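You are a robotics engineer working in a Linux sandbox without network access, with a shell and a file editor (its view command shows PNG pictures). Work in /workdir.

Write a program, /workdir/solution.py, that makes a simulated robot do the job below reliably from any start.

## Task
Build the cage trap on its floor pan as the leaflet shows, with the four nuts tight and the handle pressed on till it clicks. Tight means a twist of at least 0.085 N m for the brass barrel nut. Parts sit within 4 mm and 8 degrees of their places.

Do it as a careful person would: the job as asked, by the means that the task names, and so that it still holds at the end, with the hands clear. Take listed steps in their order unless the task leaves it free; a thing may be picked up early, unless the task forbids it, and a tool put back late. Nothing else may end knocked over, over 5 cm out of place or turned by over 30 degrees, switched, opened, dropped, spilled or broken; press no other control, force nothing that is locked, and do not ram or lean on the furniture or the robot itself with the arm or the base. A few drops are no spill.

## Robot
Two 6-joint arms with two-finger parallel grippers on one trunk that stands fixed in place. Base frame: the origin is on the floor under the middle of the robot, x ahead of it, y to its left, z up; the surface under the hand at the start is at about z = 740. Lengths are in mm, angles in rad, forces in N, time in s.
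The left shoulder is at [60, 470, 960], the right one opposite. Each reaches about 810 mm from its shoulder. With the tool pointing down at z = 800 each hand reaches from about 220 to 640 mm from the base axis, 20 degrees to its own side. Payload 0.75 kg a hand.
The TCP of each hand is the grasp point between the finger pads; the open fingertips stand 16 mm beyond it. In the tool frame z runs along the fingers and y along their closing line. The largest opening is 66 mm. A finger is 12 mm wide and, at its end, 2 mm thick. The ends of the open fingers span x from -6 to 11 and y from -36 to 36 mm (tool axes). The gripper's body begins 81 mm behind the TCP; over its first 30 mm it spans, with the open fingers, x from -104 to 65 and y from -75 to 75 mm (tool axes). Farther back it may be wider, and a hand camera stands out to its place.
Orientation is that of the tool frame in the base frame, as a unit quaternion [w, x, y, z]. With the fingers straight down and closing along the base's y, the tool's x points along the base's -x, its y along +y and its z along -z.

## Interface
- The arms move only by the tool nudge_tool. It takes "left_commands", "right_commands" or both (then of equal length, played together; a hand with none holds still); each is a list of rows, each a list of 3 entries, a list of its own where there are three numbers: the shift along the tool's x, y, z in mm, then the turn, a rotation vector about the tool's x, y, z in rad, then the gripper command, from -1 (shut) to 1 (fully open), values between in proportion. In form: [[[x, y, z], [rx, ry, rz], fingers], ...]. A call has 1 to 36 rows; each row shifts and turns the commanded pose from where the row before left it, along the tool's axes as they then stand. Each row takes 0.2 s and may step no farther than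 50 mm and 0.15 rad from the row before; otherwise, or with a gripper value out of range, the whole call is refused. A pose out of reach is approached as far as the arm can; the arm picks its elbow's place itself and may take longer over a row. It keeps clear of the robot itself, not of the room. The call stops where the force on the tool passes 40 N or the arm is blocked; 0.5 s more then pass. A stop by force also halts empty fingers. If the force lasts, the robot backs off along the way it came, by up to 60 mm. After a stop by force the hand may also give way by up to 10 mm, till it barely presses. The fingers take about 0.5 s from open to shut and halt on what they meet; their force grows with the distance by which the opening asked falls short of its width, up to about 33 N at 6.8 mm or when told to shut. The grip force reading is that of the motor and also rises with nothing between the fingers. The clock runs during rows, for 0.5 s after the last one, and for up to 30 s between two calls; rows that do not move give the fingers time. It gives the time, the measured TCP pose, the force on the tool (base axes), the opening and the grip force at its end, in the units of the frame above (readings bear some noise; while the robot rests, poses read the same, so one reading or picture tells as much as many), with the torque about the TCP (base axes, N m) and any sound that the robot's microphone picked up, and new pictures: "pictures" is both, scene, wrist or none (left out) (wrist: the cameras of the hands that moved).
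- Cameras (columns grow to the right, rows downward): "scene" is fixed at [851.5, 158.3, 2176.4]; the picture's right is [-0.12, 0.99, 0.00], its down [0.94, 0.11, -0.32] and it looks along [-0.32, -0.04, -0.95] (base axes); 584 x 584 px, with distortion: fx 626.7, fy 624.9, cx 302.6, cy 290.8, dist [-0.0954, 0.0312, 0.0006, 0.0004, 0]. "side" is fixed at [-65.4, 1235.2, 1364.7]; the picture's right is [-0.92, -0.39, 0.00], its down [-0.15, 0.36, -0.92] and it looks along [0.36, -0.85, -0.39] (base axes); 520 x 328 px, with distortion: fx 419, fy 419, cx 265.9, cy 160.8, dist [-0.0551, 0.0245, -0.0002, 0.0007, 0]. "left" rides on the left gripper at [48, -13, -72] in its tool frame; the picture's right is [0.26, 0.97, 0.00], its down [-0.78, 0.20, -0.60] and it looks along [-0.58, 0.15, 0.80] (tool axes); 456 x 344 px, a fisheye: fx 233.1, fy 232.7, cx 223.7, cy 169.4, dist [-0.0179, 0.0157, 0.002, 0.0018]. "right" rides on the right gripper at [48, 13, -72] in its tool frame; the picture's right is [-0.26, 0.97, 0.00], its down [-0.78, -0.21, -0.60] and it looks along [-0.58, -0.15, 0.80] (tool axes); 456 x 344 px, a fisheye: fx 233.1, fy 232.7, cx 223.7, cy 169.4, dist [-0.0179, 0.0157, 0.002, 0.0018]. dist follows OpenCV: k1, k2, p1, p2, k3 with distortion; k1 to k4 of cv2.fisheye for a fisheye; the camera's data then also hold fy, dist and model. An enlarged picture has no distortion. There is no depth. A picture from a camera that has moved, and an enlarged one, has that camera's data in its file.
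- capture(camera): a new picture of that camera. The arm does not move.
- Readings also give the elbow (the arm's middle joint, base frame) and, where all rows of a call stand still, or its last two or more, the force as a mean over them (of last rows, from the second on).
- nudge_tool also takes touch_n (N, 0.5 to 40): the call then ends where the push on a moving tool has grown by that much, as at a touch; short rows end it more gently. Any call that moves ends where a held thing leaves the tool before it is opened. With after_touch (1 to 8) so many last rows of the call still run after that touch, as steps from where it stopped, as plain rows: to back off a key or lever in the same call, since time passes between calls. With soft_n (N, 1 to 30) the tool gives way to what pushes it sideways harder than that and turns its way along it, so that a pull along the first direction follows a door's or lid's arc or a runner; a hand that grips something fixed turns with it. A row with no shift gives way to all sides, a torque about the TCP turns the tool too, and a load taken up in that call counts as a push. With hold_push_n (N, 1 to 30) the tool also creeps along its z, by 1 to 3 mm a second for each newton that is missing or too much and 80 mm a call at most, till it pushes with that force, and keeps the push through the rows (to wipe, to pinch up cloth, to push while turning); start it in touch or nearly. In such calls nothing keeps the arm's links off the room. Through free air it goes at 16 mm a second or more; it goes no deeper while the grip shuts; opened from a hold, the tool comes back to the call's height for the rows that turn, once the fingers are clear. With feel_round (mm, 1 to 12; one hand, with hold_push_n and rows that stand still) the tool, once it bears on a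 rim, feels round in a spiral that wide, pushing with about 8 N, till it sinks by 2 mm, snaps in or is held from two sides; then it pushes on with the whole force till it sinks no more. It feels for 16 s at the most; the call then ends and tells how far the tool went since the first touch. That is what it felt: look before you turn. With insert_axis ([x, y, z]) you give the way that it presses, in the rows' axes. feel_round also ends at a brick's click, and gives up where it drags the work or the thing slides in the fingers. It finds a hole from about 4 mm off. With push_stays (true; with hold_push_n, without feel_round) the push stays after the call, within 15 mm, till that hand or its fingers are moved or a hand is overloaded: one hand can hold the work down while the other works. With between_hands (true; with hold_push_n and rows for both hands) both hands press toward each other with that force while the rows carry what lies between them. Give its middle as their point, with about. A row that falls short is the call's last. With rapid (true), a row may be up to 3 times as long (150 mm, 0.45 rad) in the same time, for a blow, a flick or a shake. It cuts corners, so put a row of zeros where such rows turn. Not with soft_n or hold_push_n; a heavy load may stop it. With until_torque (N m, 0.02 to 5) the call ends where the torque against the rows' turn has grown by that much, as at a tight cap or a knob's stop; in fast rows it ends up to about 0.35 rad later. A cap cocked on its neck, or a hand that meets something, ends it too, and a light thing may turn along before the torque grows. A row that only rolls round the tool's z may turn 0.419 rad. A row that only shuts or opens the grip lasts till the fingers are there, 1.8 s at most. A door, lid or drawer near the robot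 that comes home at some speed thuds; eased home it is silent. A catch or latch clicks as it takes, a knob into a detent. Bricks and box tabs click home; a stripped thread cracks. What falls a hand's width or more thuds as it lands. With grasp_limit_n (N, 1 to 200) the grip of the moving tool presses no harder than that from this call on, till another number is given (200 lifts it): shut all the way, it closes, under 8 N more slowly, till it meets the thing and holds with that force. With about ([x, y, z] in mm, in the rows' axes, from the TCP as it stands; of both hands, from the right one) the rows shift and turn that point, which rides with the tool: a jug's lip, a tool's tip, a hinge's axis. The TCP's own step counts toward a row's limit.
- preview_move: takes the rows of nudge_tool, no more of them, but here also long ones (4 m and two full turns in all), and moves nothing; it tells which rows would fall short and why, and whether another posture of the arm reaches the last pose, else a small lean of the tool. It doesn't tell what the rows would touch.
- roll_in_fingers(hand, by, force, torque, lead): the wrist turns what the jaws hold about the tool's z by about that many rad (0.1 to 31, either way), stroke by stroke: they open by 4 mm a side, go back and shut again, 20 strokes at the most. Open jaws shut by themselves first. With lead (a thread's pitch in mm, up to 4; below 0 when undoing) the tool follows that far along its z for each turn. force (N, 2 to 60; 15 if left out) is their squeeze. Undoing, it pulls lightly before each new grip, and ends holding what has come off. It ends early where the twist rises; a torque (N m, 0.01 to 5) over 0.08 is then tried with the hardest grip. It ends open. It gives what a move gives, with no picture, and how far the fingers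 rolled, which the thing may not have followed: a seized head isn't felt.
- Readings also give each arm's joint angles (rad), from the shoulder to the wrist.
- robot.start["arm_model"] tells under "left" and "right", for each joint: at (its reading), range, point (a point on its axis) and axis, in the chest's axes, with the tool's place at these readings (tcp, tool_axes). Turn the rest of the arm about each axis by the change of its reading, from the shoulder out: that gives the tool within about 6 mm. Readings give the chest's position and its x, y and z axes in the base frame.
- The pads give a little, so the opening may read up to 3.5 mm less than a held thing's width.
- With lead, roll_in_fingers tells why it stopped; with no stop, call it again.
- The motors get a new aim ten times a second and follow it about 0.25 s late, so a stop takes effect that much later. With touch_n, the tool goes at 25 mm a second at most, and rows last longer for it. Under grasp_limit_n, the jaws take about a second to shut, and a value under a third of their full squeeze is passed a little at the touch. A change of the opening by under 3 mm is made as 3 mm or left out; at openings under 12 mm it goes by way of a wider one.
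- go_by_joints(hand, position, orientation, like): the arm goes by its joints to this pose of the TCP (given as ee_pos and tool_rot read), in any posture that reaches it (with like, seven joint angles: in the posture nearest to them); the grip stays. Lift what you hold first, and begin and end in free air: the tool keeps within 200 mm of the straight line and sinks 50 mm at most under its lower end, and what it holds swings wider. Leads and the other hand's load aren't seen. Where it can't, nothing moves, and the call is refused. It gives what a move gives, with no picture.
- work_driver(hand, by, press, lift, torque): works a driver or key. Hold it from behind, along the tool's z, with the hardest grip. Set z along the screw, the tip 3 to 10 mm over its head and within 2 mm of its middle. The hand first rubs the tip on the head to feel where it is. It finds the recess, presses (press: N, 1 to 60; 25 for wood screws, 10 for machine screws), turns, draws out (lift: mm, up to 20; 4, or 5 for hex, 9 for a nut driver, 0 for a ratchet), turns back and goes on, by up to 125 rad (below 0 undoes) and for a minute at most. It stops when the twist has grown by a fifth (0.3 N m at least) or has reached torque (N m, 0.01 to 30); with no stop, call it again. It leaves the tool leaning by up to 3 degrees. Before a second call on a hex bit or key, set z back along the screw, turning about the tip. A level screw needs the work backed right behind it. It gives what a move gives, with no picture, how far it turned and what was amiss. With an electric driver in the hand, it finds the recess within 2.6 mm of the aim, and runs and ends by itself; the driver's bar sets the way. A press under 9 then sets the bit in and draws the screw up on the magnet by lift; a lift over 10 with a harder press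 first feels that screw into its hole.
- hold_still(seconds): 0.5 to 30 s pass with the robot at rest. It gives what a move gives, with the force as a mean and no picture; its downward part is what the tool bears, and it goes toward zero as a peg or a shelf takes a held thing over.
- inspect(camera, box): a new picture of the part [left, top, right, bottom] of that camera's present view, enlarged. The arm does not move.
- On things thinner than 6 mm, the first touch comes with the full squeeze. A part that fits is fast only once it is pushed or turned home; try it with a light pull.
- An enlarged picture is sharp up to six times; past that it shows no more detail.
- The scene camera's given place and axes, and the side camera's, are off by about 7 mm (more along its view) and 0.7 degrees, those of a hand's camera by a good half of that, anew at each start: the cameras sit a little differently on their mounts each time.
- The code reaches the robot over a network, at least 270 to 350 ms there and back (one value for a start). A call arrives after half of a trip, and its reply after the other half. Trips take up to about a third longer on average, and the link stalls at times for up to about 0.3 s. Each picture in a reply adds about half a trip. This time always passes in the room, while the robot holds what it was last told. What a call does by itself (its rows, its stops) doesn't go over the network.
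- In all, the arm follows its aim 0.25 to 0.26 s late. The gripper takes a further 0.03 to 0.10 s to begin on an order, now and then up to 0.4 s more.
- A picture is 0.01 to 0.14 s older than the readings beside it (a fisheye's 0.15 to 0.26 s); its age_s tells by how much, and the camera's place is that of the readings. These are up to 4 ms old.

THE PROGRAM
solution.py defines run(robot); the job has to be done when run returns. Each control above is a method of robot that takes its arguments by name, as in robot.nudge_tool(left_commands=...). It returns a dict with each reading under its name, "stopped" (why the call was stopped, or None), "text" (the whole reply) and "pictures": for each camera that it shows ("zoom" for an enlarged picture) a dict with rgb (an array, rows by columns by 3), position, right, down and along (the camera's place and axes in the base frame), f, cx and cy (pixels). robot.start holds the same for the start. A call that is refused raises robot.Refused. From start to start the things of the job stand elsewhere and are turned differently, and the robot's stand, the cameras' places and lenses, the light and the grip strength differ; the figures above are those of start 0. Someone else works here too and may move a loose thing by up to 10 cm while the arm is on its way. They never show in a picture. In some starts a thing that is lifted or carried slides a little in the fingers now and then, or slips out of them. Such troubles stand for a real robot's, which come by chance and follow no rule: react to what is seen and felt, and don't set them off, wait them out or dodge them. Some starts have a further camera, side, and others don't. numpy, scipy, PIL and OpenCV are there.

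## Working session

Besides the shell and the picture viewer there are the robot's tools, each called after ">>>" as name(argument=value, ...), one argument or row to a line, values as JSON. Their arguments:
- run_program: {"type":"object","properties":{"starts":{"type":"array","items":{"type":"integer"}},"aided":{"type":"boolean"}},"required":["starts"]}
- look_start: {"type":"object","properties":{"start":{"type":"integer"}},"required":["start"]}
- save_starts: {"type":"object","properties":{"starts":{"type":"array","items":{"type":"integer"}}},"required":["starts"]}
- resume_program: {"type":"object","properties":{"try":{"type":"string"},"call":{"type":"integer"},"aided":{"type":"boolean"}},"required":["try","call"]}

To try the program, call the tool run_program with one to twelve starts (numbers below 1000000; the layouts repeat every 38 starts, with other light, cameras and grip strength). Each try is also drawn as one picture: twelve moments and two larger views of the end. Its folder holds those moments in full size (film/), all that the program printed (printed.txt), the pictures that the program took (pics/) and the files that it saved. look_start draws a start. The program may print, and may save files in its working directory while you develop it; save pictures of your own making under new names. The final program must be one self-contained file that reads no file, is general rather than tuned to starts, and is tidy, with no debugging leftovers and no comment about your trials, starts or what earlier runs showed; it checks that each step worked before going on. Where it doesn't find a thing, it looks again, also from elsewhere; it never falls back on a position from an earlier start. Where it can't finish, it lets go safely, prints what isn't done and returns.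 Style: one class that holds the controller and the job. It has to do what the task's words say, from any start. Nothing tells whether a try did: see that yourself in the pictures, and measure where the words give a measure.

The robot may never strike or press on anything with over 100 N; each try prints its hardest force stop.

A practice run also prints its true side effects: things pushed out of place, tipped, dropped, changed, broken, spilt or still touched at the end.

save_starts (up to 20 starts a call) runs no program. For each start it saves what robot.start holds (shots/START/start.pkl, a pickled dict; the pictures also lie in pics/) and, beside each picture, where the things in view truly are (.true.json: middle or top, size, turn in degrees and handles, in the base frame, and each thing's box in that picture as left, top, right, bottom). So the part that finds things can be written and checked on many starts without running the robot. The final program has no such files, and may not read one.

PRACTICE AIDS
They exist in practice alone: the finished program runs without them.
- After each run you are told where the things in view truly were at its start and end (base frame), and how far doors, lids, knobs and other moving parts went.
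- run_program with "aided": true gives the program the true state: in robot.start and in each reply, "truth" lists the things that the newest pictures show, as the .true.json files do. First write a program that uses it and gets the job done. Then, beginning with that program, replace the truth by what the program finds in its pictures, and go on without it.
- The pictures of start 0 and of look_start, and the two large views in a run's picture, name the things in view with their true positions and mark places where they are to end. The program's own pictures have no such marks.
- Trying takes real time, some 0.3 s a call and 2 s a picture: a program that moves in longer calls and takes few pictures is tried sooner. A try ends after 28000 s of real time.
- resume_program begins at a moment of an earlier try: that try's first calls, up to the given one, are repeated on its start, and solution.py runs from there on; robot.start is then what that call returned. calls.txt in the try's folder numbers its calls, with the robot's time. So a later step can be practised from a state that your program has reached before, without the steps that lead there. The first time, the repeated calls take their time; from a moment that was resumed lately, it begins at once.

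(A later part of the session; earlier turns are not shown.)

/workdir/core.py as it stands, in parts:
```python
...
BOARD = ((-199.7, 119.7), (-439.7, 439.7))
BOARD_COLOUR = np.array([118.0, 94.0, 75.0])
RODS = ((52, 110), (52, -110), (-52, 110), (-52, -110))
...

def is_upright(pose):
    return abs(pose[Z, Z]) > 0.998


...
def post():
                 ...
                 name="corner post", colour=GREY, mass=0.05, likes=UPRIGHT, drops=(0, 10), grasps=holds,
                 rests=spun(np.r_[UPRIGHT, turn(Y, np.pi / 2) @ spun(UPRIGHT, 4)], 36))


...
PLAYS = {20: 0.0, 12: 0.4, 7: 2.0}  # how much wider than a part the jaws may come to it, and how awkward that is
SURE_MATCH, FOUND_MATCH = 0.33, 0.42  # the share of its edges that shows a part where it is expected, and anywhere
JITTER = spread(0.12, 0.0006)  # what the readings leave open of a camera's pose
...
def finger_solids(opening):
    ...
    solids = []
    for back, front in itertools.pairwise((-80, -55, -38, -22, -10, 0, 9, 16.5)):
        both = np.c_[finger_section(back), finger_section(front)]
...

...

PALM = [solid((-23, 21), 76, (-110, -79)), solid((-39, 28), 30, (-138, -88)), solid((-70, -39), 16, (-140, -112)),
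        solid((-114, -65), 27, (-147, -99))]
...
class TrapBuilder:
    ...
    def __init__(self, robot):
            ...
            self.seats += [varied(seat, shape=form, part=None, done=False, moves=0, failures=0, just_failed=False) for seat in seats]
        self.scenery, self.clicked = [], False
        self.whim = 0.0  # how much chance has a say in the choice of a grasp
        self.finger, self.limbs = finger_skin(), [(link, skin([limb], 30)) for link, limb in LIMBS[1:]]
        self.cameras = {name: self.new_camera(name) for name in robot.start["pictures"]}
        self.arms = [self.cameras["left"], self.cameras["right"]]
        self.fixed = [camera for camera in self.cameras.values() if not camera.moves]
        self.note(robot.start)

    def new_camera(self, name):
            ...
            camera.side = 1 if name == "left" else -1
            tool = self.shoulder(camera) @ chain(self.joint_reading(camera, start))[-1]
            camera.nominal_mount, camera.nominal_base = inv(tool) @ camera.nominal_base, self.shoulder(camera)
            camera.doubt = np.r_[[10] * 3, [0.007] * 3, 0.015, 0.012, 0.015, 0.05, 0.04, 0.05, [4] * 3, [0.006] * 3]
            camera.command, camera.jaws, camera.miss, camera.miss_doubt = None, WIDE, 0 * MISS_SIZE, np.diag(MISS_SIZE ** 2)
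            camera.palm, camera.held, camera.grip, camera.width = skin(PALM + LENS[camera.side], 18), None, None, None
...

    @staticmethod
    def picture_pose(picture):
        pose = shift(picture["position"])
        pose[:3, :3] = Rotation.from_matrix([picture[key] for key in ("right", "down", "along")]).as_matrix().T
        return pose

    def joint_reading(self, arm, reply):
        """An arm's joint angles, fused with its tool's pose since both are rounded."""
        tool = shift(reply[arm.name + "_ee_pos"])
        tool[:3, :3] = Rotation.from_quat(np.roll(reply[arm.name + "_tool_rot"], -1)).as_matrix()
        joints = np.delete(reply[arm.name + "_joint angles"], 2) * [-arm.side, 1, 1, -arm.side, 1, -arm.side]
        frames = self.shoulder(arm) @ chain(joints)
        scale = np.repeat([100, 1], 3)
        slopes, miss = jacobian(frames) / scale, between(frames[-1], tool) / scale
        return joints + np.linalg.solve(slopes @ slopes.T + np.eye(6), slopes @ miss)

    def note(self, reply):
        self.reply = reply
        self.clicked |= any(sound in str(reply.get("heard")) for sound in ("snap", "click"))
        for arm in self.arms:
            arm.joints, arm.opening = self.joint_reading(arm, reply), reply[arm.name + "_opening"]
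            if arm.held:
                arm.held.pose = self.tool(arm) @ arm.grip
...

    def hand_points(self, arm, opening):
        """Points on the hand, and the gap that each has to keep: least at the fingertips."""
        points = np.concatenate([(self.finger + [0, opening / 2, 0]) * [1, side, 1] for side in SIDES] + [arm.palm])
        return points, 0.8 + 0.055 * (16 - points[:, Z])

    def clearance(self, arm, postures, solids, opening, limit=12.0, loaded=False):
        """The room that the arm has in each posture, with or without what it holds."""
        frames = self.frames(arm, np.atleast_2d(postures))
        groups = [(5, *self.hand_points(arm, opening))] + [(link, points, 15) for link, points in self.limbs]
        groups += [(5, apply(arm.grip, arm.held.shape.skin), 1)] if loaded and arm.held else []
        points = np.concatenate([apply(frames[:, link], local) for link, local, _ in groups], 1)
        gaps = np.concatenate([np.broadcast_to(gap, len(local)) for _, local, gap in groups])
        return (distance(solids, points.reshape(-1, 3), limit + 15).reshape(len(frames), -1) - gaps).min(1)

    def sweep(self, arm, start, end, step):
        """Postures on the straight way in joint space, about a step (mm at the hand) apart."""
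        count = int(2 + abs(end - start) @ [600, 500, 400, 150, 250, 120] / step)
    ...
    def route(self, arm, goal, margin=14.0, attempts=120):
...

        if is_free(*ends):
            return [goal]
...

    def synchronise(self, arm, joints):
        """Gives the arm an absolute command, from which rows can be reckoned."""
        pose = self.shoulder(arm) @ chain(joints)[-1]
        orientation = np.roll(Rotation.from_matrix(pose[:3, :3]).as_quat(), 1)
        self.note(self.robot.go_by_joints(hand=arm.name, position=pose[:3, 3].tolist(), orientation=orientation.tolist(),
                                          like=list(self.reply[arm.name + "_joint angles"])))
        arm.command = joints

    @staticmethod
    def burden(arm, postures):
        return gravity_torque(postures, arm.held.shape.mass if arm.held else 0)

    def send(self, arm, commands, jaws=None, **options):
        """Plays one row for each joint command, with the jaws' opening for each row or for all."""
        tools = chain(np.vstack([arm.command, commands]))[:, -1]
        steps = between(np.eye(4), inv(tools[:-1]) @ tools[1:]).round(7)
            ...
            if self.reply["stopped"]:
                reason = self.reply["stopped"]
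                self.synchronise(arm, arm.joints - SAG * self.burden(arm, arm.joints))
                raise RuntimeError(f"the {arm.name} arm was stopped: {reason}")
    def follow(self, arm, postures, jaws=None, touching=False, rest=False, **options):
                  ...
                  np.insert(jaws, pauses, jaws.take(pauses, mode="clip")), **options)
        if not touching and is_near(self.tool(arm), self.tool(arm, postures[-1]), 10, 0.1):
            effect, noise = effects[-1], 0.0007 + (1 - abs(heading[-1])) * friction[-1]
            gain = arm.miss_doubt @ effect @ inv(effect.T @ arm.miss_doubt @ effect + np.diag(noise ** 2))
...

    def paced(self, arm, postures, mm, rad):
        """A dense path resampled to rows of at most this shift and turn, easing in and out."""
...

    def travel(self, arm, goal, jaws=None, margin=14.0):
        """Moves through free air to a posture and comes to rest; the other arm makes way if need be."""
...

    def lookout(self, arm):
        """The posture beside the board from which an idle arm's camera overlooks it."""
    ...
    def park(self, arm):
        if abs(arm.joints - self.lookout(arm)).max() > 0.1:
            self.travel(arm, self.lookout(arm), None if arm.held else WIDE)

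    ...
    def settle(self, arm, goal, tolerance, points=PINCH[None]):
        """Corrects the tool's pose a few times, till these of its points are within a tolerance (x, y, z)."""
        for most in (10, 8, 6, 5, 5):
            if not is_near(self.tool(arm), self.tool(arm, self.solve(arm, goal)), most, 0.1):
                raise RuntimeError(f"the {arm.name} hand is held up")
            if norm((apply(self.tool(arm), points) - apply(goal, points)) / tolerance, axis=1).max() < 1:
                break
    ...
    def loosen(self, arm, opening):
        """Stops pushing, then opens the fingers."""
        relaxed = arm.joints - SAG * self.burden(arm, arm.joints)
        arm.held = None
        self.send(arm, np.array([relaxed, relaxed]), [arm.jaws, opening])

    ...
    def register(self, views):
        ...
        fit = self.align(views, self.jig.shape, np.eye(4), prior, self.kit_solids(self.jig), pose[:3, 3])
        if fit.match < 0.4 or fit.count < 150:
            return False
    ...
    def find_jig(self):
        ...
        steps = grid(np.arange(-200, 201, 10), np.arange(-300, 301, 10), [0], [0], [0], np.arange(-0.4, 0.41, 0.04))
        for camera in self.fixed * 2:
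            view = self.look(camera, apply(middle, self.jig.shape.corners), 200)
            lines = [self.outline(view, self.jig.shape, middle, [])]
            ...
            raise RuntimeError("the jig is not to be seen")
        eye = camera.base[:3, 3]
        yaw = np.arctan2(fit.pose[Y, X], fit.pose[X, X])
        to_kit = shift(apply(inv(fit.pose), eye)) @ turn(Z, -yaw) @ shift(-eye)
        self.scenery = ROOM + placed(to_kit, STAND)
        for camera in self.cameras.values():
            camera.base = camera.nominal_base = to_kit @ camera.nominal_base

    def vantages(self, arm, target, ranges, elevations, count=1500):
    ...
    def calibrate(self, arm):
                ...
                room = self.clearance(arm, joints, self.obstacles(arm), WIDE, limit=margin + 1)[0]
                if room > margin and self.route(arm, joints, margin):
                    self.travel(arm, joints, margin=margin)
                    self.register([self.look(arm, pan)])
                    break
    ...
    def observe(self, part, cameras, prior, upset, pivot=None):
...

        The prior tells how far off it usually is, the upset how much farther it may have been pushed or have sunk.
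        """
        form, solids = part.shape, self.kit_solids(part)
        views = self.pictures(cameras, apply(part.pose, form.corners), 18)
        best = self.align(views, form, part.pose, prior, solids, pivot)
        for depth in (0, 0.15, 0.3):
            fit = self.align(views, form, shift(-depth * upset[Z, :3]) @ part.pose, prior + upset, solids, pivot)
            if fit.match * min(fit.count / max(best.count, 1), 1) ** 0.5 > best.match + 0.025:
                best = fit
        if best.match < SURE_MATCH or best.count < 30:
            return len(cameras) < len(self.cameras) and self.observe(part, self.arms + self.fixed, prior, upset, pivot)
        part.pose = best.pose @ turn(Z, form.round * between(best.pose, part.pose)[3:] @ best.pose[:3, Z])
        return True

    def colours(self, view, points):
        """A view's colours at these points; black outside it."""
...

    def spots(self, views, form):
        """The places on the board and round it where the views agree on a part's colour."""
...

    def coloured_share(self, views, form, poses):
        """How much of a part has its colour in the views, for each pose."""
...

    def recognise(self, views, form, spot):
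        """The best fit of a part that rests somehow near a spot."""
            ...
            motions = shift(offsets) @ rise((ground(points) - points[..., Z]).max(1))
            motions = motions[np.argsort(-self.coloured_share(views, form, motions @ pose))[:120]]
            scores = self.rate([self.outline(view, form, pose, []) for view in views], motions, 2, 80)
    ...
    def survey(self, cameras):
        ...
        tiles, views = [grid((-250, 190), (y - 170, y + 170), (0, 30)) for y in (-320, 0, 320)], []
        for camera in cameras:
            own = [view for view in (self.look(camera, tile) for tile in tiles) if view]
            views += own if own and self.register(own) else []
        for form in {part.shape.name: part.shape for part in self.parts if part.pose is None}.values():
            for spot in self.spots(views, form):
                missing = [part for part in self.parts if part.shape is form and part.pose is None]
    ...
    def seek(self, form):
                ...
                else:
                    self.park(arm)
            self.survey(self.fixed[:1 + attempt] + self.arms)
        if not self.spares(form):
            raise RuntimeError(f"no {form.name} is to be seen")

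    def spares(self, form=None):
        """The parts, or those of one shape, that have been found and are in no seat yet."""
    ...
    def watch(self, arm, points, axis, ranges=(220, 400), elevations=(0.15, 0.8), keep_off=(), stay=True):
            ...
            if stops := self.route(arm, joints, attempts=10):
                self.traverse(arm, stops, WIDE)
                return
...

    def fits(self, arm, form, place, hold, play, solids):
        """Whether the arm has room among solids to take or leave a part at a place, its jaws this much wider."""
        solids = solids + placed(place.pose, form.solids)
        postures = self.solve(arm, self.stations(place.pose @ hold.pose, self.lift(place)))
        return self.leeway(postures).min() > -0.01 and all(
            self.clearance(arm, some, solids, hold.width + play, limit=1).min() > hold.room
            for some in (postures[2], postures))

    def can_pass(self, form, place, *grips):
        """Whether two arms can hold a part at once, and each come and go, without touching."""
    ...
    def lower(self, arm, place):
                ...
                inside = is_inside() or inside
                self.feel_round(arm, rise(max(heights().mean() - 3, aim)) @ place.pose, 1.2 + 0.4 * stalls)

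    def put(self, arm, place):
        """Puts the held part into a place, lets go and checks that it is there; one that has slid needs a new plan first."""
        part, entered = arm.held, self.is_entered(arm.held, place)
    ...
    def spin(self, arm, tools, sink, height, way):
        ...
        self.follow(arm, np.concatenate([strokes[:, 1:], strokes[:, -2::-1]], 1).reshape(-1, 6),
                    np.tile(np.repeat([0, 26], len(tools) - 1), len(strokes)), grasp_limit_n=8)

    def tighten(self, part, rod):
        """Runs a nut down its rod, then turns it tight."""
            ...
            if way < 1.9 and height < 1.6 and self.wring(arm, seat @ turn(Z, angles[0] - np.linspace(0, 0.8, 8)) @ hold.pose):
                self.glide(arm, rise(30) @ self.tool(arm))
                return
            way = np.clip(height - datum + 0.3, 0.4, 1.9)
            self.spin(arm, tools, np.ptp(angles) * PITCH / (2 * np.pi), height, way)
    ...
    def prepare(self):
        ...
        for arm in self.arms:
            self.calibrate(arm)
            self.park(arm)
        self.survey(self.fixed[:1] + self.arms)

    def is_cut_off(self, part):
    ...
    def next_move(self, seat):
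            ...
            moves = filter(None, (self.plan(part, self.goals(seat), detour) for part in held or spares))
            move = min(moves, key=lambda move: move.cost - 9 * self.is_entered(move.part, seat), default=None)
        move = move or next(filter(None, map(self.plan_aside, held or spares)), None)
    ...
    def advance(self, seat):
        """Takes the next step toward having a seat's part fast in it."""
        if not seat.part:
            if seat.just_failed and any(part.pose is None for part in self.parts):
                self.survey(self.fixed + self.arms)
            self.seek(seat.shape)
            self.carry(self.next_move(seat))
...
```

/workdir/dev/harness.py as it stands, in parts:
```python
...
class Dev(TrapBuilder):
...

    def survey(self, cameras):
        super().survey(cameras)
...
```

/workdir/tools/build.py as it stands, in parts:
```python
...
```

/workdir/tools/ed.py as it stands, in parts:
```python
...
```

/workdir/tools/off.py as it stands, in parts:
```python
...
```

```bash
cd /workdir && cp -r src /tmp/src_019 && cat > /tmp/e.py <<'EOF'
import sys; sys.path.insert(0,'/workdir/tools')
from ed import *
B,C,D,E,F,G,H=['src/'+n+'.py' for n in 'b_kit c_motion d_vision e_calib f_find g_plan h_job'.split()]
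sub(B,"(-80, -55, -38, -22, -10, 0, 9, 16.5)","(-80, -55, -48, -41, -34, -27, -20, -13, -6, 1, 9, 16.5)")
sub(B,"SURE_MATCH, FOUND_MATCH = 0.33, 0.42  # the share of its edges that shows a part where it is expected, and anywhere","MATCH = 0.41  # the share of its edges that has to show for a body to count as seen")
sub(B,"rests=spun(np.r_[UPRIGHT, turn(Y, np.pi / 2) @ spun(UPRIGHT, 4)], 36))","rests=spun(np.r_[UPRIGHT, turn(Y, np.pi / 2) @ turn(Z, np.radians([0, 45, 90, 180, 270]))], 36))")

sub(C,"self.scenery, self.clicked = [], False","self.scenery, self.clicked, self.searches = [], False, 0")
span(C,"    def hand_points(","    def sweep(",'''    def hand_points(self, arm, opening):
        """Points on the hand for each opening, and the gap that each point has to keep: least at the fingertips."""
        points = np.concatenate([self.finger * [1, -1, 1], self.finger, arm.palm])
        travel = np.repeat([[0, -0.5, 0], [0, 0.5, 0], [0, 0, 0]], [len(self.finger), len(self.finger), len(arm.palm)], 0)
        return points + np.multiply.outer(opening, travel), 0.8 + 0.055 * (16 - points[:, Z])

    def clearance(self, arm, postures, solids, opening, limit=12.0, loaded=False):
        """The room that the arm has in each posture, with or without what it holds."""
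        frames = self.frames(arm, np.atleast_2d(postures))
        groups = [(5, *self.hand_points(arm, opening))] + [(link, points, 15) for link, points in self.limbs]
        groups += [(5, apply(arm.grip, arm.held.shape.skin), 1)] if loaded and arm.held else []
        points = np.concatenate([apply(frames[:, link], local) for link, local, _ in groups], 1)
        gaps = np.concatenate([np.broadcast_to(gap, local.shape[-2]) for _, local, gap in groups])
        return (distance(solids, points.reshape(-1, 3), limit + 15).reshape(len(frames), -1) - gaps).min(1)

''')
span(C,"    def route(","        if is_free(*ends):",'''    def course(self, arm, postures, goal, jaws):
        """How far each posture's tool is from the start and from the goal, and the jaws there: they change halfway."""
        away = norm(self.tool(arm, postures)[:, None, :3, 3] - self.tool(arm, np.array([arm.joints, goal]))[:, :3, 3], axis=2)
        return away, np.where(away[:, 0] < away[:, 1], arm.jaws, arm.jaws if arm.held else jaws)

    def route(self, arm, goal, jaws=WIDE, margin=14.0, attempts=120):
        """Postures that lead round all obstacles to the goal, or None."""
        solids, ends = self.obstacles(arm), np.array([arm.joints, goal])

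        def room_at(postures):
            opening = arm.opening if arm.held else self.course(arm, postures, goal, jaws)[1]
            return self.clearance(arm, postures, solids, opening, margin + 1, True)

        end_room = room_at(ends) - 1

        def is_free(start, end):
            postures = self.sweep(arm, start, end, 4)
            needed = np.minimum((end_room + 0.12 * self.course(arm, postures, goal, jaws)[0]).min(1), margin)
            if self.leeway(postures).min() < min(self.leeway(ends).min(), 0) - 0.02:
                return False
            for stride in (22, 4):
                if ((room := room_at(postures[::stride])) < needed[::stride]).any():
                    return False
            narrow = room.repeat(4)[:len(postures)] < 6
            return not (narrow.any() and (room_at(postures[narrow]) < needed[narrow]).any())

''')
span(C,"    def synchronise(","    @staticmethod\n    def burden",'''    def synchronise(self, arm, joints):
        """Gives the arm an absolute command, from which rows can be reckoned anew."""
        joints = joints.clip(JOINT_LOW - 0.03, JOINT_HIGH + 0.03)
        pose = self.shoulder(arm) @ chain(joints)[-1]
        orientation = np.roll(Rotation.from_matrix(pose[:3, :3]).as_quat(), 1)
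        with contextlib.suppress(self.robot.Refused):
            self.note(self.robot.go_by_joints(hand=arm.name, position=pose[:3, 3].tolist(), orientation=orientation.tolist(),
                                              like=list(self.reply[arm.name + "_joint angles"])))
            arm.command = joints

    def at_ease(self, arm):
        """The command that keeps the arm where it is, without pushing."""
        return arm.joints - SAG * self.burden(arm, arm.joints)

''')
sub(C,'''                reason = self.reply["stopped"]
                self.synchronise(arm, arm.joints - SAG * self.burden(arm, arm.joints))''','''                reason, arm.command = self.reply["stopped"], arm.joints
                self.synchronise(arm, self.at_ease(arm))''')
sub(C,"camera.command, camera.jaws, camera.miss, camera.miss_doubt = None, WIDE, 0 * MISS_SIZE, np.diag(MISS_SIZE ** 2)","camera.jaws, camera.miss, camera.miss_doubt = WIDE, 0 * MISS_SIZE, np.diag(MISS_SIZE ** 2)")
sub(C,'''            tool = self.shoulder(camera) @ chain(self.joint_reading(camera, start))[-1]''','''            camera.command = self.joint_reading(camera, start)
            tool = self.shoulder(camera) @ chain(camera.command)[-1]''')
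sub(C,'''        if not touching and is_near(self.tool(arm), self.tool(arm, postures[-1]), 10, 0.1):
''','''        if not touching:
            self.expect(arm, postures[-1], 16)
''')
sub(C,'''    def paced(''','''    def expect(self, arm, posture, mm):
        if not is_near(self.tool(arm), self.tool(arm, posture), mm, 0.1):
            raise RuntimeError(f"the {arm.name} hand is held up")

    def paced(''')
span(C,"    def travel(","    def lookout(",'''    def travel(self, arm, goal, jaws=WIDE, margin=14.0):
        """Moves through free air to a posture and comes to rest; the other arm makes way if need be."""
        other, stops = self.other(arm), self.route(arm, goal, jaws, margin)
        if stops is None and not other.held and (way := self.route(other, self.lookout(other))):
            self.traverse(other, way)
            stops = self.route(arm, goal, jaws, margin)
        if stops is None:
            raise RuntimeError(f"the {arm.name} arm has no free way")
        self.traverse(arm, stops, jaws)

    def traverse(self, arm, stops, jaws=WIDE):
        way = np.concatenate([self.sweep(arm, a, b, 10) for a, b in itertools.pairwise([arm.joints] + stops)])
        rows = self.paced(arm, way, *((32, 0.16) if arm.held else (45, 0.25)))
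        self.follow(arm, rows, self.course(arm, rows, stops[-1], jaws)[1], rest=True)

''')
sub(C,"self.travel(arm, self.lookout(arm), None if arm.held else WIDE)","self.travel(arm, self.lookout(arm))")
sub(C,'''        for most in (10, 8, 6, 5, 5):
            if not is_near(self.tool(arm), self.tool(arm, self.solve(arm, goal)), most, 0.1):
                raise RuntimeError(f"the {arm.name} hand is held up")
''','''        for most in (12, 9, 8, 7, 7):
            self.expect(arm, self.solve(arm, goal), most)
''')
sub(C,'''        relaxed = arm.joints - SAG * self.burden(arm, arm.joints)
        arm.held = None
        self.send(arm, np.array([relaxed, relaxed]), [arm.jaws, opening])''','''        commands, arm.held = np.array([self.at_ease(arm)] * 2), None
        self.send(arm, commands, [arm.jaws, opening])''')
sub(D,"if fit.match < 0.4 or fit.count < 150:","if fit.match < MATCH or fit.count < 150:")

sub(E,'''        to_kit = shift(apply(inv(fit.pose), eye)) @ turn(Z, -yaw) @ shift(-eye)
        self.scenery = ROOM + placed(to_kit, STAND)
        for camera in self.cameras.values():
            camera.base = camera.nominal_base = to_kit @ camera.nominal_base
''','''        self.scenery = STAND
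        self.rebase(shift(apply(inv(fit.pose), eye)) @ turn(Z, -yaw) @ shift(-eye))
        self.scenery += ROOM

    def rebase(self, change):
        """Moves the robot, its cameras and the room in the kit frame."""
        self.scenery = placed(change, self.scenery)
        for camera in self.cameras.values():
            camera.base, camera.nominal_base = change @ camera.base, change @ camera.nominal_base
            camera.sightings = [(joints, change @ pose, weight) for joints, pose, weight in camera.sightings]
        self.note(self.reply)

    def track_jig(self):
        """Keeps the origin on the jig, in case that has been pushed."""
        views = self.pictures(self.fixed[:1], self.jig.shape.corners, 40)
        stayed, moved = (self.align(views, self.jig.shape, np.eye(4), spread([mm, mm, 0.01], [1e-5, 1e-5, mm / 400]),
                                    self.kit_solids(self.jig)) for mm in (0.02, 12))
        if moved.match > max(stayed.match + 0.04, MATCH) and not is_near(moved.pose, np.eye(4), 1, 0.004):
            self.rebase(inv(moved.pose))
''')
sub(E,'''                if room > margin and self.route(arm, joints, margin):
                    self.travel(arm, joints, margin=margin)
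''','''                if room > margin and (stops := self.route(arm, joints, margin=margin)):
                    self.traverse(arm, stops)
''')

span(F,"        best = self.align(views, form, part.pose, prior, solids, pivot)","        part.pose = best.pose @",'''        best = self.align(views, form, part.pose, prior, solids, pivot)

        def better(fit):
            return fit if fit.match * min(fit.count / max(best.count, 1), 1) ** 0.5 > best.match + 0.025 else best

        for depth in (0, 0.15, 0.3):
            best = better(self.align(views, form, shift(-depth * upset[Z, :3]) @ part.pose, prior + upset, solids, pivot))
        best = better(self.align(views, form, best.pose, prior + spread(0, [0, 0, 0.3], best.pose), solids, best.pose[:3, 3]))
        if best.match < MATCH or best.count < 100:
            return len(cameras) < len(self.cameras) and self.observe(part, self.arms + self.fixed, prior, upset, pivot)
''')
sub(F,"the upset how much farther it may have been pushed or have sunk.","the upset how much farther it may have been pushed or have sunk.\n        It may also have turned about its own axis.")
span(F,"    def spots(","    def coloured_share(",'''    def relief(self):
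        """The points of a level grid, each on top of whatever is known to be there."""
        points = grid(*[np.arange(*span, CELL) for span in FIELD], [0]).reshape(np.ptp(FIELD[X]) // CELL, -1, 3)
        points[..., Z] = ground(points)
        tops = skin(grown(self.kit_solids()[1:], -0.4), CELL)
        np.maximum.at(points[..., Z], cells(tops), tops[:, Z])
        return points

    def spots(self, views, form, relief):
        """The places where the views agree on a part's colour, above all those where no known body explains it."""
        points = relief + [0, 0, min(np.ptp(form.corners, axis=0).min() / 2, 13)]
        for view in views:
            board = self.colours(view, points)[relief[..., Z] == 0]
            if board.any(1).sum() > 3000:
                view.camera.balance = BOARD_COLOUR / np.median(board[board.any(1)], axis=0)
        masks = np.array([self.has_colour(view, points, form.colour) for view in views])
        some, kin = masks.any(0), (form.colour, GREY if form.colour is BLACK else None)
        known = grown(self.kit_solids(), 1)
        alike = grown(self.kit_solids(*[part for part in self.parts if part.shape.colour not in kin])[1:], 1.5)
        votes, voters = 0, 0.5
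        for view, mask in zip(views, masks):
            eye = view.pose[:3, 3]
            seen = self.colours(view, points).any(2)[some] & ~hidden(known + view.arms, points[some], eye)
            votes += (mask[some] & seen) * (1 - 0.5 * hidden(alike, 2 * points[some] - eye, eye))
            voters += seen
        cover, spots = np.zeros(some.shape), []
        cover[some] = votes / voters
        cover = cv2.GaussianBlur(cover, (0, 0), 2)
        while cover.max() > 0.25 and len(spots) < 8:
            spots.append(points[np.unravel_index(cover.argmax(), cover.shape)])
            cover[norm((points - spots[-1])[..., :2], axis=2) < 12 + 0.5 * np.ptp(form.paint, axis=0).max()] = 0
        return spots

''')
span(F,"    def recognise(","            motions = motions[np.argsort(",'''    @staticmethod
    def landings(relief, points, pivot, offsets):
        """For each level offset, the motion that lets a body with these points sink and tip onto the relief."""
        points = points[np.argsort(points[:, Z])[:len(points) // 2:1 + len(points) // 100]]
        under, slopes = points + offsets[:, None], grid(*[np.linspace(-0.3, 0.3, 7)] * 2)
        floors = np.maximum(relief[..., Z][cells(under)] - points[:, Z], ground(under) - points[0, Z])
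        lifts = (np.float32(floors[:, None]) - np.float32(slopes @ (points - pivot)[:, :2].T)).max(2)
        best = (lifts + 3 * norm(slopes, axis=1)).argmin(1)
        return motion(np.c_[offsets[:, :2], lifts[np.arange(len(best)), best], slopes[best, Y], -slopes[best, X], 0 * best], pivot)

    def recognise(self, views, form, spot, relief):
        """The best fit of a part that rests somehow near a spot."""
        reach, solids, guesses = 9 + 0.35 * np.ptp(form.paint, axis=0).max(), self.kit_solids(), []
        offsets = grid(*[np.linspace(-reach, reach, 27)] * 2, [0])
        for rest in form.rests:
            pose = shift(spot - apply(rest, form.paint.mean(0))) @ rest
            motions = self.landings(relief, apply(pose, form.skin), spot, offsets)
''')
span(F,"            for spot in self.spots(views, form):","    def spares(",'''            for spot in self.spots(views, form, relief := self.relief()):
                missing = [part for part in self.parts if part.shape is form and part.pose is None]
                close = self.pictures(cameras, spot[None], 12 + np.ptp(form.corners, axis=0).max()) if missing else []
                if close and (fit := self.recognise(close, form, spot, relief)).match > MATCH:
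                    missing[0].pose = fit.pose

    def seek(self, form):
        """Searches from ever new standpoints for the parts whose places are not known, longest for those of one shape."""
        while missing := [part.shape.name for part in self.parts if part.pose is None]:
            if self.searches >= 3 and form.name not in missing:
                return
            if self.searches >= 8:
                raise RuntimeError(f"a {form.name} is nowhere to be seen")
            for arm in self.arms:
                if self.searches:
                    self.watch(arm, grid((-200, 120), arm.side * np.array([0, 400]), [20]), self.random.normal(size=3),
                               (380, 520), (0.7, 1.4), stay=False)
                else:
                    self.park(arm)
            self.searches += 1
            self.survey(self.fixed[:self.searches] + self.arms)
        self.searches = 0

''')
sub(F,"self.traverse(arm, stops, WIDE)","self.traverse(arm, stops)")
sub(B,"BOARD_COLOUR =","FIELD, CELL = ((-240, 190), (-490, 490)), 2  # where parts are sought, and on how fine a grid\nBOARD_COLOUR =")
sub(B,"def is_upright(",'''def cells(points):
    """The index of each point in the grid over the field."""
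    return tuple(((points[..., k].clip(low, high - CELL) - low) / CELL).round().astype(int) for k, (low, high) in enumerate(FIELD))


def is_upright(''')

span(G,"    def fits(","    def can_pass(",'''    def fits(self, arm, form, place, hold, play, solids):
        """Whether the arm has room among solids to take or leave a part at a place, its jaws this much wider."""
        postures = self.solve(arm, self.stations(place.pose @ hold.pose, self.lift(place)))
        throat = apply(self.tool(arm, postures[2]), THROAT * [1, hold.width + play, 1])
        return self.leeway(postures).min() > -0.01 and distance(solids, throat, 3.0).min() > 2 and all(
            self.clearance(arm, some, solids + placed(place.pose, form.solids), hold.width + play, limit=1).min() > hold.room
            for some in (postures[2], postures))

''')
sub(B,"PALM = [","THROAT = grid([3], np.linspace(-0.5, 0.5, 9), range(-30, -70, -6))  # the space between jaws that are 1 mm open\nPALM = [")

sub(H,'''                self.feel_round(arm, rise(max(heights().mean() - 3, aim)) @ place.pose, 1.2 + 0.4 * stalls)
''','''                self.feel_round(arm, rise(max(heights().mean() - 3, aim)) @ place.pose, 1.2 + 0.4 * stalls)
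        if place.entry and norm(between(place.pose, part.pose)[:2]) > 5.5:
            raise RuntimeError(f"the {form.name} has come down beside its place")
''')
sub(H,'''len(strokes)), grasp_limit_n=8)
''','''len(strokes)), grasp_limit_n=8)
        self.synchronise(arm, self.at_ease(arm))
''')
sub(H,'''                self.glide(arm, rise(30) @ self.tool(arm))
''','''                self.glide(arm, rise(30) @ self.tool(arm))
                self.synchronise(arm, self.at_ease(arm))
''')
sub(H,'''            self.park(arm)
        self.survey(self.fixed[:1] + self.arms)
''','''            self.park(arm)
''')
sub(H,'''        if not seat.part:
            if seat.just_failed and any(part.pose is None for part in self.parts):
                self.survey(self.fixed + self.arms)
''','''        if self.fixed[0].sightings:
            self.track_jig()
        if not seat.part:
''')
sub(H,"move = min(moves, key=lambda move: move.cost - 9 * self.is_entered(move.part, seat), default=None)",
"move = min(moves, default=None,\n                       key=lambda move: move.cost - 9 * self.is_entered(move.part, seat) + 7 * is_upright(move.part.pose))")
sub(H,'''        for arm in self.arms:
            if arm.held and arm.opening <''','''        for arm in self.arms:
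            self.synchronise(arm, self.at_ease(arm))
            if arm.held and arm.opening <''')
EOF
python3 /tmp/e.py && python3 tools/build.py && cat tools/mock.py && cat tools/t_gauge.py | head -50
```

```text
"""Kinematic mock: planner, routing and reach on given layouts (no physics, no pictures)."""
from off import *
import time,traceback,os
VERB=os.environ.get('V')
class Robot:
    class Refused(Exception): pass
    def __init__(s):
        s.q={'left':np.array([.8,-.25,1.85,0,1.5,0]),'right':np.array([-.8,-.25,1.85,0,1.5,0])}; s.cmd={k:chain(v)[-1] for k,v in s.q.items()}; s.open={'left':66,'right':66}; s.t=0; s.n=0; s.width=0; s.pics=0
        s.start=s.reply(); s.start['pictures']={k:dict(position=[0,0,0],right=[1,0,0],down=[0,1,0],along=[0,0,1]) for k in('scene','left','right')}
    def reply(s):
        r=dict(stopped=None,heard='snap',t=s.t)
        for k,q in s.q.items():
            sd=1 if k=='left' else -1; T=shift([60,470*sd,960])@chain(q)[-1]
            r[k+'_ee_pos']=T[:3,3]; r[k+'_tool_rot']=np.roll(Rotation.from_matrix(T[:3,:3]).as_quat(),1); r[k+'_joint angles']=np.insert(q*[-sd,1,1,-sd,1,-sd],2,0); r[k+'_opening']=s.open[k]
            r[k+'_ft_force']=r[k+'_wrist_torque']=[0,0,0]; r[k+'_finger_force']=30
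        return r
    def nudge_tool(s,left_commands=None,right_commands=None,rapid=False,**kw):
        for k,rows in(('left',left_commands),('right',right_commands)):
            for d,w,g in rows or []:
                assert norm(d)<=50*(1+2*rapid) and norm(w)<=.15*(1+2*rapid) and abs(g)<=1 and len(rows)<=36,(d,w,g)
                s.cmd[k]=s.cmd[k]@motion(np.r_[d,w]); c=unchain(s.cmd[k]); tq=gravity_torque(c,0.02); c=c+SAG*tq; f=STICTION+STICTION_GAIN*abs(tq)
                assert abs(c-s.q[k]).max()<1.0,(c,s.q[k])
                s.q[k]=np.clip(s.q[k],c-f,c+f); o=max((g+1)*33,s.width-1) if g>-1 or s.open[k]>s.width else s.open[k]
                if g==-1 and 'grasp_limit_n' not in kw: o=s.open[k]
                s.t+=.2+.4*(o!=s.open[k] and not any(d)); s.open[k]=o
        s.t+=.85; s.n+=1; return s.reply()
class B(TrapBuilder):
    def observe(self,part,cams,*a): self.robot.pics+=len(cams); self.robot.t+=.5*len(cams); return True
    def shut(self,arm,width,sq): self.robot.width=width; super().shut(arm,width,sq)
    def survey(self,c): raise RuntimeError('survey')
    def next_move(self,seat):
        if seat is not getattr(self,'cur',None):
            self.trace+=', ' if getattr(self,'cur',None) and self.cur.shape is seat.shape else ' |'+seat.shape.name.split()[-1][:4]; self.cur=seat
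        t=time.process_time(); m=super().next_move(seat); self.tplan+=time.process_time()-t; part=m.part
        self.trace+=f" {m.arm.name[0].upper()}{'' if m.place.seat else 'air' if m.place.aloft else 'down'}{m.place.drop or ''}{'~%.2f/%.1f'%(norm(between(m.hold.pose,m.hold.approach.pose)[3:]),m.hold.approach.room) if m.hold.approach else ''}"+('' if part.shape is seat.shape else f'[{part.shape.name}]')
        if VERB: print('   plan',part.shape.name,m.arm.name,'cost %.1f'%m.cost,'cpu %.1f'%(time.process_time()-t),'pinch',apply(m.hold.pose,PINCH),'z',(part.pose@m.hold.pose)[:3,2],'->',m.place.pose[:3,3],(m.place.pose@m.hold.pose)[:3,2],self.solve(m.arm,m.place.pose@m.hold.pose))
        return m
    def route(self,*a,**k):
        t=time.process_time(); r=super().route(*a,**k); self.troute+=time.process_time()-t; return r
    tplan=troute=0
    def tighten(self,part,rod):
        part.pose=rise(NUT_SEAT+8-apply(part.pose,part.shape.middle)[2])@part.pose; super().tighten(part,rod)
    flip=True
    def wring(self,*a): super().wring(*a); self.flip=not self.flip; return self.flip
    def best_stroke(self,seat):
        r=super().best_stroke(seat); self.trace+=f" ({r[0].name[0]}{np.ptp(r[2]):.1f}/{np.degrees(np.arccos(-r[1].pose[2,2])):.0f})"; return r
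    def recover(self):
        e=f' ERR[{sys.exc_info()[1]}]'.replace('there is no way to bring the ','no way ').replace(' to its place','')
        if 'no way' in e and not self.trace.rstrip('+').endswith(e) and os.environ.get('WHY'): why(self,next(s for s in self.seats if not s.done))
        self.trace+='+' if self.trace.rstrip('+').endswith(e) else e
        if VERB: traceback.print_exc()
        if os.environ.get('DUMP'):
            tb=sys.exc_info()[2]
            while tb.tb_next: tb=tb.tb_next
            pickle.dump((self,dict(tb.tb_frame.f_locals)),open(os.environ['DUMP'],'wb')); sys.exit()
        super().recover()
def room(b,arm,form,place,hold,play,solids):
    solids=solids+placed(place.pose,form.solids)
    q=b.solve(arm,b.stations(place.pose@hold.pose,b.lift(place))); pts,g=b.hand_points(arm,hold.width+play); out=[]
    for i,qq in enumerate(q):
        P=apply(b.tool(arm,qq),pts); d=distance(solids,P)-g; k=d.argmin(); out.append((round(float(d[k]),1),i,pts[k],P[k]))
    return round(float(min(b.clearance(arm,q,solids,hold.width+play,limit=1).min(),100*b.leeway(q).min())),1),min(out,key=lambda o:o[0]),round(float(b.leeway(q).min()),2)
def why(b,seat):
    form=seat.shape; part=b.spares(form)[0]; solids=b.kit_solids(part)+b.scenery
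    print('WHY',form.name,part.pose[:3,3],'z',part.pose[:3,2],'y',part.pose[:3,1])
    for pl,lean in((part,LEAN),(b.goals(seat)[len(form.drops)-1],form.lean)):
        e=b.efforts(form,[pl],form.grasps,lean); rs=[(room(b,b.arms[a],form,pl,form.grasps[g],7,solids),int(a),(pl.pose@form.grasps[g].pose)[:3,2],apply(form.grasps[g].pose,PINCH)) for a,_,g in ranked(e)]
        print('   reachable',len(rs),'min shortfall',[shortfall(inv(a.base)@pl.pose@np.array([g.pose for g in form.grasps])).min().round() for a in b.arms])
        for r in sorted(rs,key=lambda r:-r[0][0])[:2]: print('     ',r)
def loose_for(s,b,rng):
    L=pickle.load(open('/workdir/v/loose2.pkl','rb'))
    if s in (1,2,4,7,10,14,16,19): return L[s]
    out=[]
    if s<20:
        for t in truth(s):
            for n in('nut','bait cup'):
                if t['name'].endswith(n): out.append((n,shift([*t['kit'][:2],float(ground(t['kit']))])))
    return out
def trial(s,off=None):
    rng=np.random.default_rng(s); r=Robot(); b=B(r); dx,dy=off or OFF[s%20]; to_kit=shift([-470.-dx,-60-dy,-758]); b.scenery=ROOM+placed(to_kit,STAND); b.trace=''
    st=load('/workdir/runs/014_start1/state/*cal.pkl')
    for a,o in zip(b.arms,st.arms):
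        a.base=to_kit@a.nominal_base@motion(rng.normal(0,[6,6,6,.005,.005,.005])); a.zero=rng.normal(0,[.015,.008,.01,.045,.03,.05]); a.mount=o.nominal_mount
    L=loose_for(s,b,rng)
    for p in b.parts:
        k=next((k for k,(n,_) in enumerate(L) if n==p.shape.name),None)
        if p.pose is None and k is not None: p.pose=L.pop(k)[1]
    for p in b.parts:
        while p.pose is None:
            far=rng.random()<.2 and p.shape.name!='nut'
            xy=[rng.uniform(85,150),rng.uniform(-150,150)] if far else [rng.uniform(-225,-30),rng.uniform(-430,60)]
            rests=p.shape.rests; edge=ground(np.array(xy))<0
            R=turn(Z,rng.uniform(0,7))@(np.eye(4) if not edge or rng.random()<.4 else turn(Y,rng.choice([-1,1])*np.pi/2) if p.shape.name!='bait cup' else np.eye(4))
            T=shift([*xy,0])@R@shift(-p.shape.paint.mean(0)); P=apply(T,p.shape.skin)
            if len(set(ground(apply(T,p.shape.paint))))>1: continue
            T=rise((ground(P)-P[:,2]).max())@T
            if apply(T,p.shape.skin)[:,2].min()<ground(np.array(xy))+1 and distance(b.kit_solids()[1:]+ROOM[1:],apply(T,p.shape.skin)).min()>14: p.pose=T
    t0=time.time(); ok=True
    for a in b.arms: b.note(r.reply()); a.command=a.joints; b.park(a)
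    while True:
        try: b.assemble(); break
        except RuntimeError as e:
            ok=False; b.trace+=f' FAIL[{e}]'; seat=next(s for s in b.seats if not s.done)
            p=seat.part or next((a.held for a in b.arms if a.held),None) or b.spares(seat.shape)[0]; p.pose=seat.pose; seat.part=p; seat.done=True
            for a in b.arms: a.held=None; b.loosen(a,66)
    print(s,(dx,dy),'OK' if ok else 'FAILED',f'sim {r.t:.0f} calls {r.n} pics {r.pics} cpu {time.time()-t0:.0f} plan {b.tplan:.0f} route {b.troute:.0f}',b.trace,flush=True)
if __name__=='__main__':
    for a in sys.argv[1:]:
        v=[int(x) for x in a.split(',')]; trial(v[0],v[1:] or None)
from off import *
import time
D=pickle.load(open('/workdir/v/gauge.pkl','rb')); rng=np.random.default_rng(1)
mode=sys.argv[1]; tot=[]
for o in D[int(sys.argv[2])::2]:
    b=load(o['state']); seat=next(x for x in b.seats if not x.done); form=seat.shape; arm=b.cameras[o['arm']]
    for _ in range(2): views=[b.new_view(a,p) for a,p in zip(b.arms,o['pics'])]
    part=b.spares(form)[0]; tool=b.tool(arm); pivot=apply(tool,PINCH)
    hold=min(form.grasps,key=lambda h:min(norm(between(seat.pose@l@h.pose,tool)[3:]) for l in form.likes[:24:2])); arm.opening=hold.width-1; b.other(arm).opening=66
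    views=[b.new_view(a,p) for a,p in zip(b.arms,o['pics'])]
    solids=b.kit_solids(*b.spares(form)); axes=np.kron(np.eye(2),tool[:3,:3]); P=lambda a,c:axes@spread(a,c)@axes.T
    narrow=P([1.5,.5,1.5],[.008,.04,.012])
    p0=shift(o['at']-apply(seat.pose,form.middle))@seat.pose
    if o['tag']=='0:118': ref=b.align(views,form,shift([-7,52,46])@turn(Y,-.25)@shift(-form.middle),P([3,.5,3],[.01,.1,.01]),solids,pivot)
    else: ref=b.align(views,form,p0,narrow*3,solids,pivot)
    res=[]; t=time.time()
    for k in range(4):
        size=np.ptp(form.corners[:,2])
        step=axes@(axes.T@np.r_[rng.normal(0,3,2),-rng.uniform(3,min(20,size/2)),rng.normal(0,.2,3)]*IN_PADS)
        p=p0 if o['tag']=='0:118' else inv(motion(step,pivot))@ref.pose
        first=b.align(views,form,p,narrow,solids,pivot); fits=[first]
        down=axes@(axes.T@[0,0,-1,0,0,0]*IN_PADS)
        if mode=='a': fits+=[b.align(views,form,motion(8*down,pivot)@p,P([7,.5,7],[.008,.2,.012]),solids,pivot) for _ in range(3)]
        if mode=='b': fits+=[b.align(views,form,motion(d*down+axes[:,4]*a,pivot)@p,P([4,.5,4],[.008,.06,.012]),solids,pivot) for d in (3,14) for a in np.arange(-.45,.46,.15)]
        if mode=='c': fits+=[b.align(views,form,p,P([9,.5,9],[.008,.2,.012]),solids,pivot) for _ in range(3)]
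        best=max(fits,key=lambda f:f.match*f.count**.3)
        err=lambda f:norm(apply(f.pose,form.middle)-apply(ref.pose,form.middle))
        res.append('%.2f/%.0f>%.2f/%.1f'%(first.match,err(first),best.match,err(best))); tot.append(err(best)<1.5)
    print(o['tag'],form.name,'%.2f'%ref.match,ref.count,' '.join(res),'%.1fs'%((time.time()-t)/4),flush=True)
print(mode,np.mean(tot))
```

```bash
cd /workdir && cat > /tmp/e.py <<'EOF'
import sys; sys.path.insert(0,'/workdir/tools')
from ed import *
B,C,D,E,F,G,H=['src/'+n+'.py' for n in 'b_kit c_motion d_vision e_calib f_find g_plan h_job'.split()]
span(C,"        self.cameras = {name:","        self.note(robot.start)",'''        *self.arms, self.scene = self.cameras = [self.new_camera(name) for name in ("left", "right", "scene")]
''')
sub(E,'''        for camera in self.fixed * 2:
            view = self.look(camera, apply''','''        for _ in range(3):
            view = self.look(self.scene, apply''')
sub(E,"eye = camera.base[:3, 3]","eye = self.scene.base[:3, 3]")
sub(E,"self.cameras.values()","self.cameras")
sub(E,"self.pictures(self.fixed[:1], ","self.pictures([self.scene], ")
sub(F,"self.observe(part, self.arms + self.fixed, ","self.observe(part, self.cameras, ")
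sub(F,"def survey(self, cameras):","def survey(self):")
sub(F,"        for camera in cameras:\n            own","        for camera in self.cameras:\n            own")
sub(F,"close = self.pictures(cameras, spot","close = self.pictures(self.cameras, spot")
sub(F,"self.survey(self.fixed[:self.searches] + self.arms)","self.survey()")
sub(H,'''        if self.fixed[0].sightings:
            self.track_jig()
''','''        self.track_jig()
''')
sub(H,'''            self.calibrate(arm)
            self.park(arm)
''','''            self.calibrate(arm)
            self.park(arm)
        self.survey()
''')
sub('dev/harness.py',"def survey(self, cameras):\n        super().survey(cameras)","def survey(self):\n        super().survey()")
sub('tools/off.py',"    return b","    if isinstance(b.cameras,dict): b.scene=b.cameras['scene']; b.cameras=b.arms+[b.scene]\n    return b")
sub('tools/mock.py',"    def survey(self,c): raise RuntimeError('survey')","    def survey(self): raise RuntimeError('survey')\n    def track_jig(self): pass\n    def synchronise(self,arm,q): pass")
sub('tools/t_find.py',"b.survey([b.fixed[0]]+b.arms)","b.survey()")
span('tools/t_find.py',"F=dict(","ims=[]","F=dict(zip('tr cup gd post lp ep roof nut handle lever sh'.split(),[f for f,_,_ in leaflet()]))\n")
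sub('tools/t_find.py',"def recognise(self,views,form,spot):","def recognise(self,views,form,spot,*a):")
sub('tools/t_find.py',"super().recognise(views,form,spot)","super().recognise(views,form,spot,*a)")
sub('tools/t_find.py',"pickle.dump(res,open('v/loose2.pkl','wb'))\n","")
EOF
python3 /tmp/e.py && python3 tools/build.py && OMP_NUM_THREADS=1 python3 tools/t_find.py
```

```text
Traceback (most recent call last):
  File "/workdir/tools/t_find.py", line 30, in <module>
    b.survey()
    ~~~~~~~~^^
  File "/workdir/core.py", line 1208, in survey
    if close and (fit := self.recognise(close, form, spot, relief)).match > MATCH:
                         ~~~~~~~~~~~~~~^^^^^^^^^^^^^^^^^^^^^^^^^^^
  File "/workdir/tools/t_find.py", line 17, in recognise
    for u,w in (self.outline(view,form,fit.pose,self.kit_solids()).pixels-c)*k+74.5: cv2.circle(im,(int(u*16),int(w*16)),4,(0,255,0) if fit.match>FOUND_MATCH else (0,0,255),-1,cv2.LINE_AA,4)
                                                                                                                                                  ^^^^^^^^^^^
NameError: name 'FOUND_MATCH' is not defined
```

View /workdir/v/a.png

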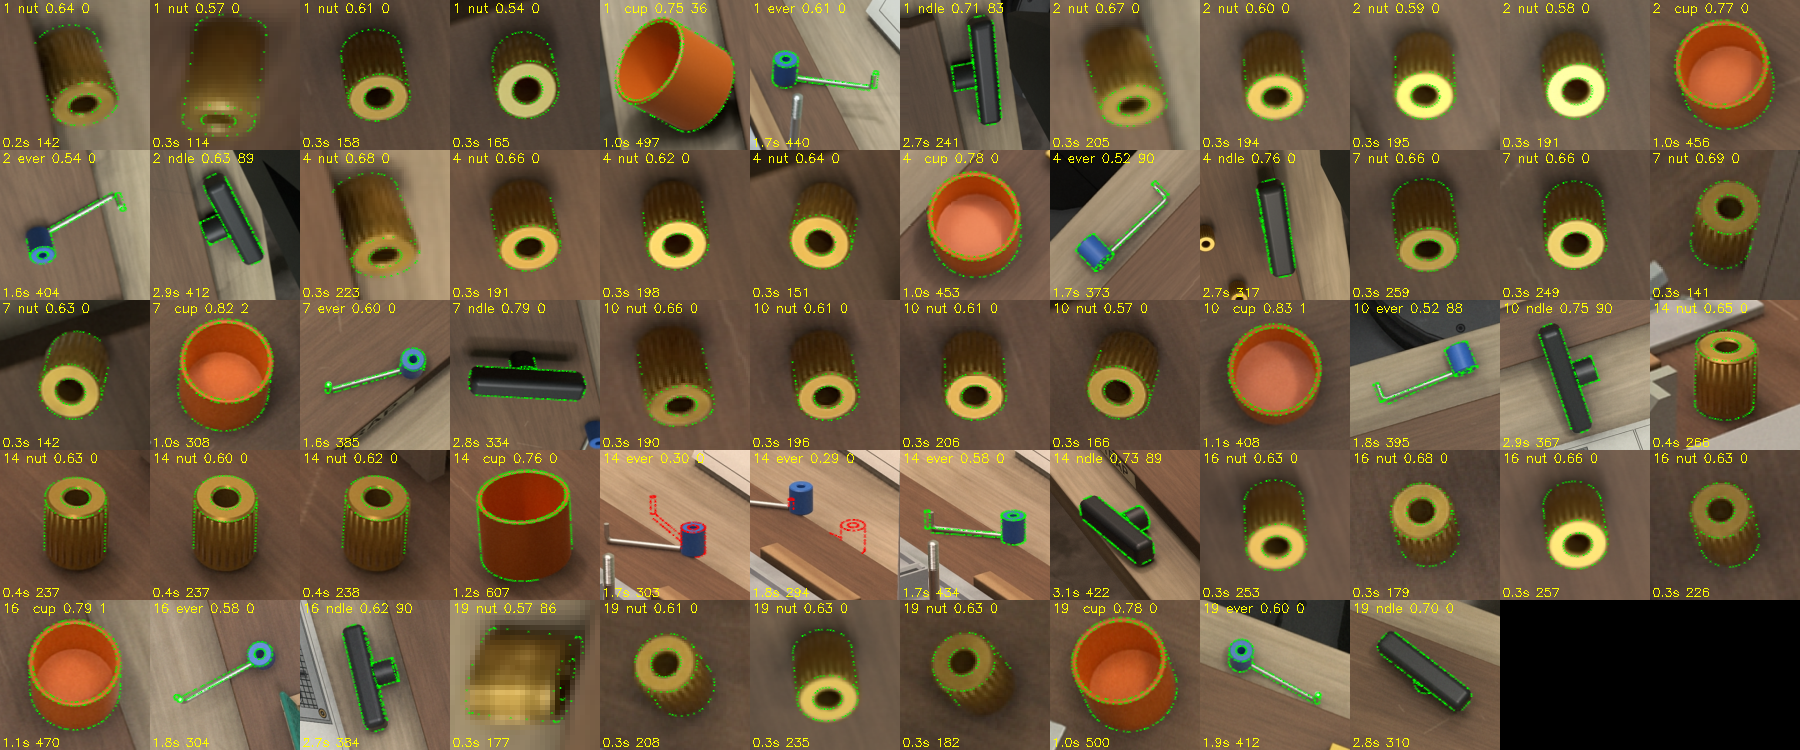

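```bash
cd /workdir && sed -i 's/FOUND_MATCH/MATCH/' tools/t_find.py && python3 - <<'EOF'
import sys; sys.path.insert(0,'/workdir/tools')
from ed import *
sub('tools/t_find.py',"    print()\n","""    old=pickle.load(open('v/loose2.pkl','rb'))[s]; print('| vs old',end=' ')
    for p in b.parts:
        c=[norm(apply(q,p.shape.skin)[:,None]-apply(p.pose,p.shape.skin),axis=2).min(1).max() for n,q in old if n==p.shape.name and p.pose is not None]
        if c: print(round(min(c),1),end=' ')
    print(len(ims))
""")
EOF
OMP_NUM_THREADS=1 python3 tools/t_find.py
```

```text
1 14.3 missing [] err cup 0.5 lever 1.0 nut 0.4 nut 0.4 nut 0.5 | vs old 0.4 0.5 0.4 0.3 0.1 0.6 0.2 7
2 11.9 missing [] err cup 0.5 lever 0.4 nut 0.4 nut 0.7 nut 0.8 | vs old 0.4 0.3 0.3 0.5 2.5 1.1 0.1 14
4 12.9 missing [] err cup 0.1 lever 1.2 nut 0.2 nut 0.4 nut 0.3 | vs old 0.5 0.4 0.5 0.1 0.2 0.7 0.5 21
7 12.7 missing [] err cup 0.6 lever 0.6 nut 0.6 nut 0.2 nut 0.3 | vs old 0.1 0.2 0.1 0.5 2.2 0.6 0.1 28
10 13.5 missing [] err cup 0.4 lever 2.1 nut 0.2 nut 0.2 nut 1.4 | vs old 1.2 1.4 1.5 1.2 0.3 2.4 0.0 35
14 26.6 missing [] err cup 1.0 lever 41.6 nut 0.7 nut 0.5 nut 0.2 | vs old 0.4 0.6 0.5 0.6 0.2 46.4 0.1 46
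16 13.7 missing [] err cup 0.5 lever 0.7 nut 0.4 nut 0.3 nut 0.3 | vs old 0.2 0.1 0.2 0.1 0.5 2.8 0.1 53
19 13.1 missing [] err cup 0.5 lever 0.5 nut 0.9 nut 0.2 nut 0.3 | vs old 0.9 0.2 0.3 0.2 0.4 0.5 0.0 60
```

```bash
cd /workdir && sed -i "s/        t=time.time(); fit=super().recognise(views,form,spot,\*a);/        t=time.time(); fit=super().recognise(views,form,spot,*a); os.environ.get('V') and print(form.name,spot,fit.pose[:3,3],round(fit.match,2));/; s/^import time/import time,os/" tools/t_find.py; V=1 OMP_NUM_THREADS=1 python3 tools/t_find.py 14
```

```text
nut [  34. -148.    7.] [  33.41 -151.41    0.07] 0.7
nut [-124. -334.    7.] [-123.89 -334.52   -0.02] 0.65
nut [-166. -406.    7.] [-165.9  -404.8     0.02] 0.66
nut [-116. -410.    7.] [-115.84 -407.81    0.02] 0.64
bait cup [-166. -192.   13.] [-162.97 -179.99   -0.14] 0.76
lever [144.  118.  -11.1] [144.21 111.14 -18.  ] 0.3
lever [136.   56.  -11.1] [139.    50.96 -18.09] 0.29
lever [136.  102.  -11.1] [144.14 111.04 -17.94] 0.33
lever [152.  134.  -11.1] [140.16 118.09 -18.08] 0.27
lever [116.   72.    6.9] [122.25  79.48   0.2 ] 0.53
handle [-240.  -108.    -9.2] [-214.18 -107.34   -9.5 ] 0.74
14 25.9 missing [] err cup 1.0 lever 41.6 nut 0.7 nut 0.5 nut 0.2 | vs old 0.4 0.6 0.5 0.6 0.2 46.4 0.1 11
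```

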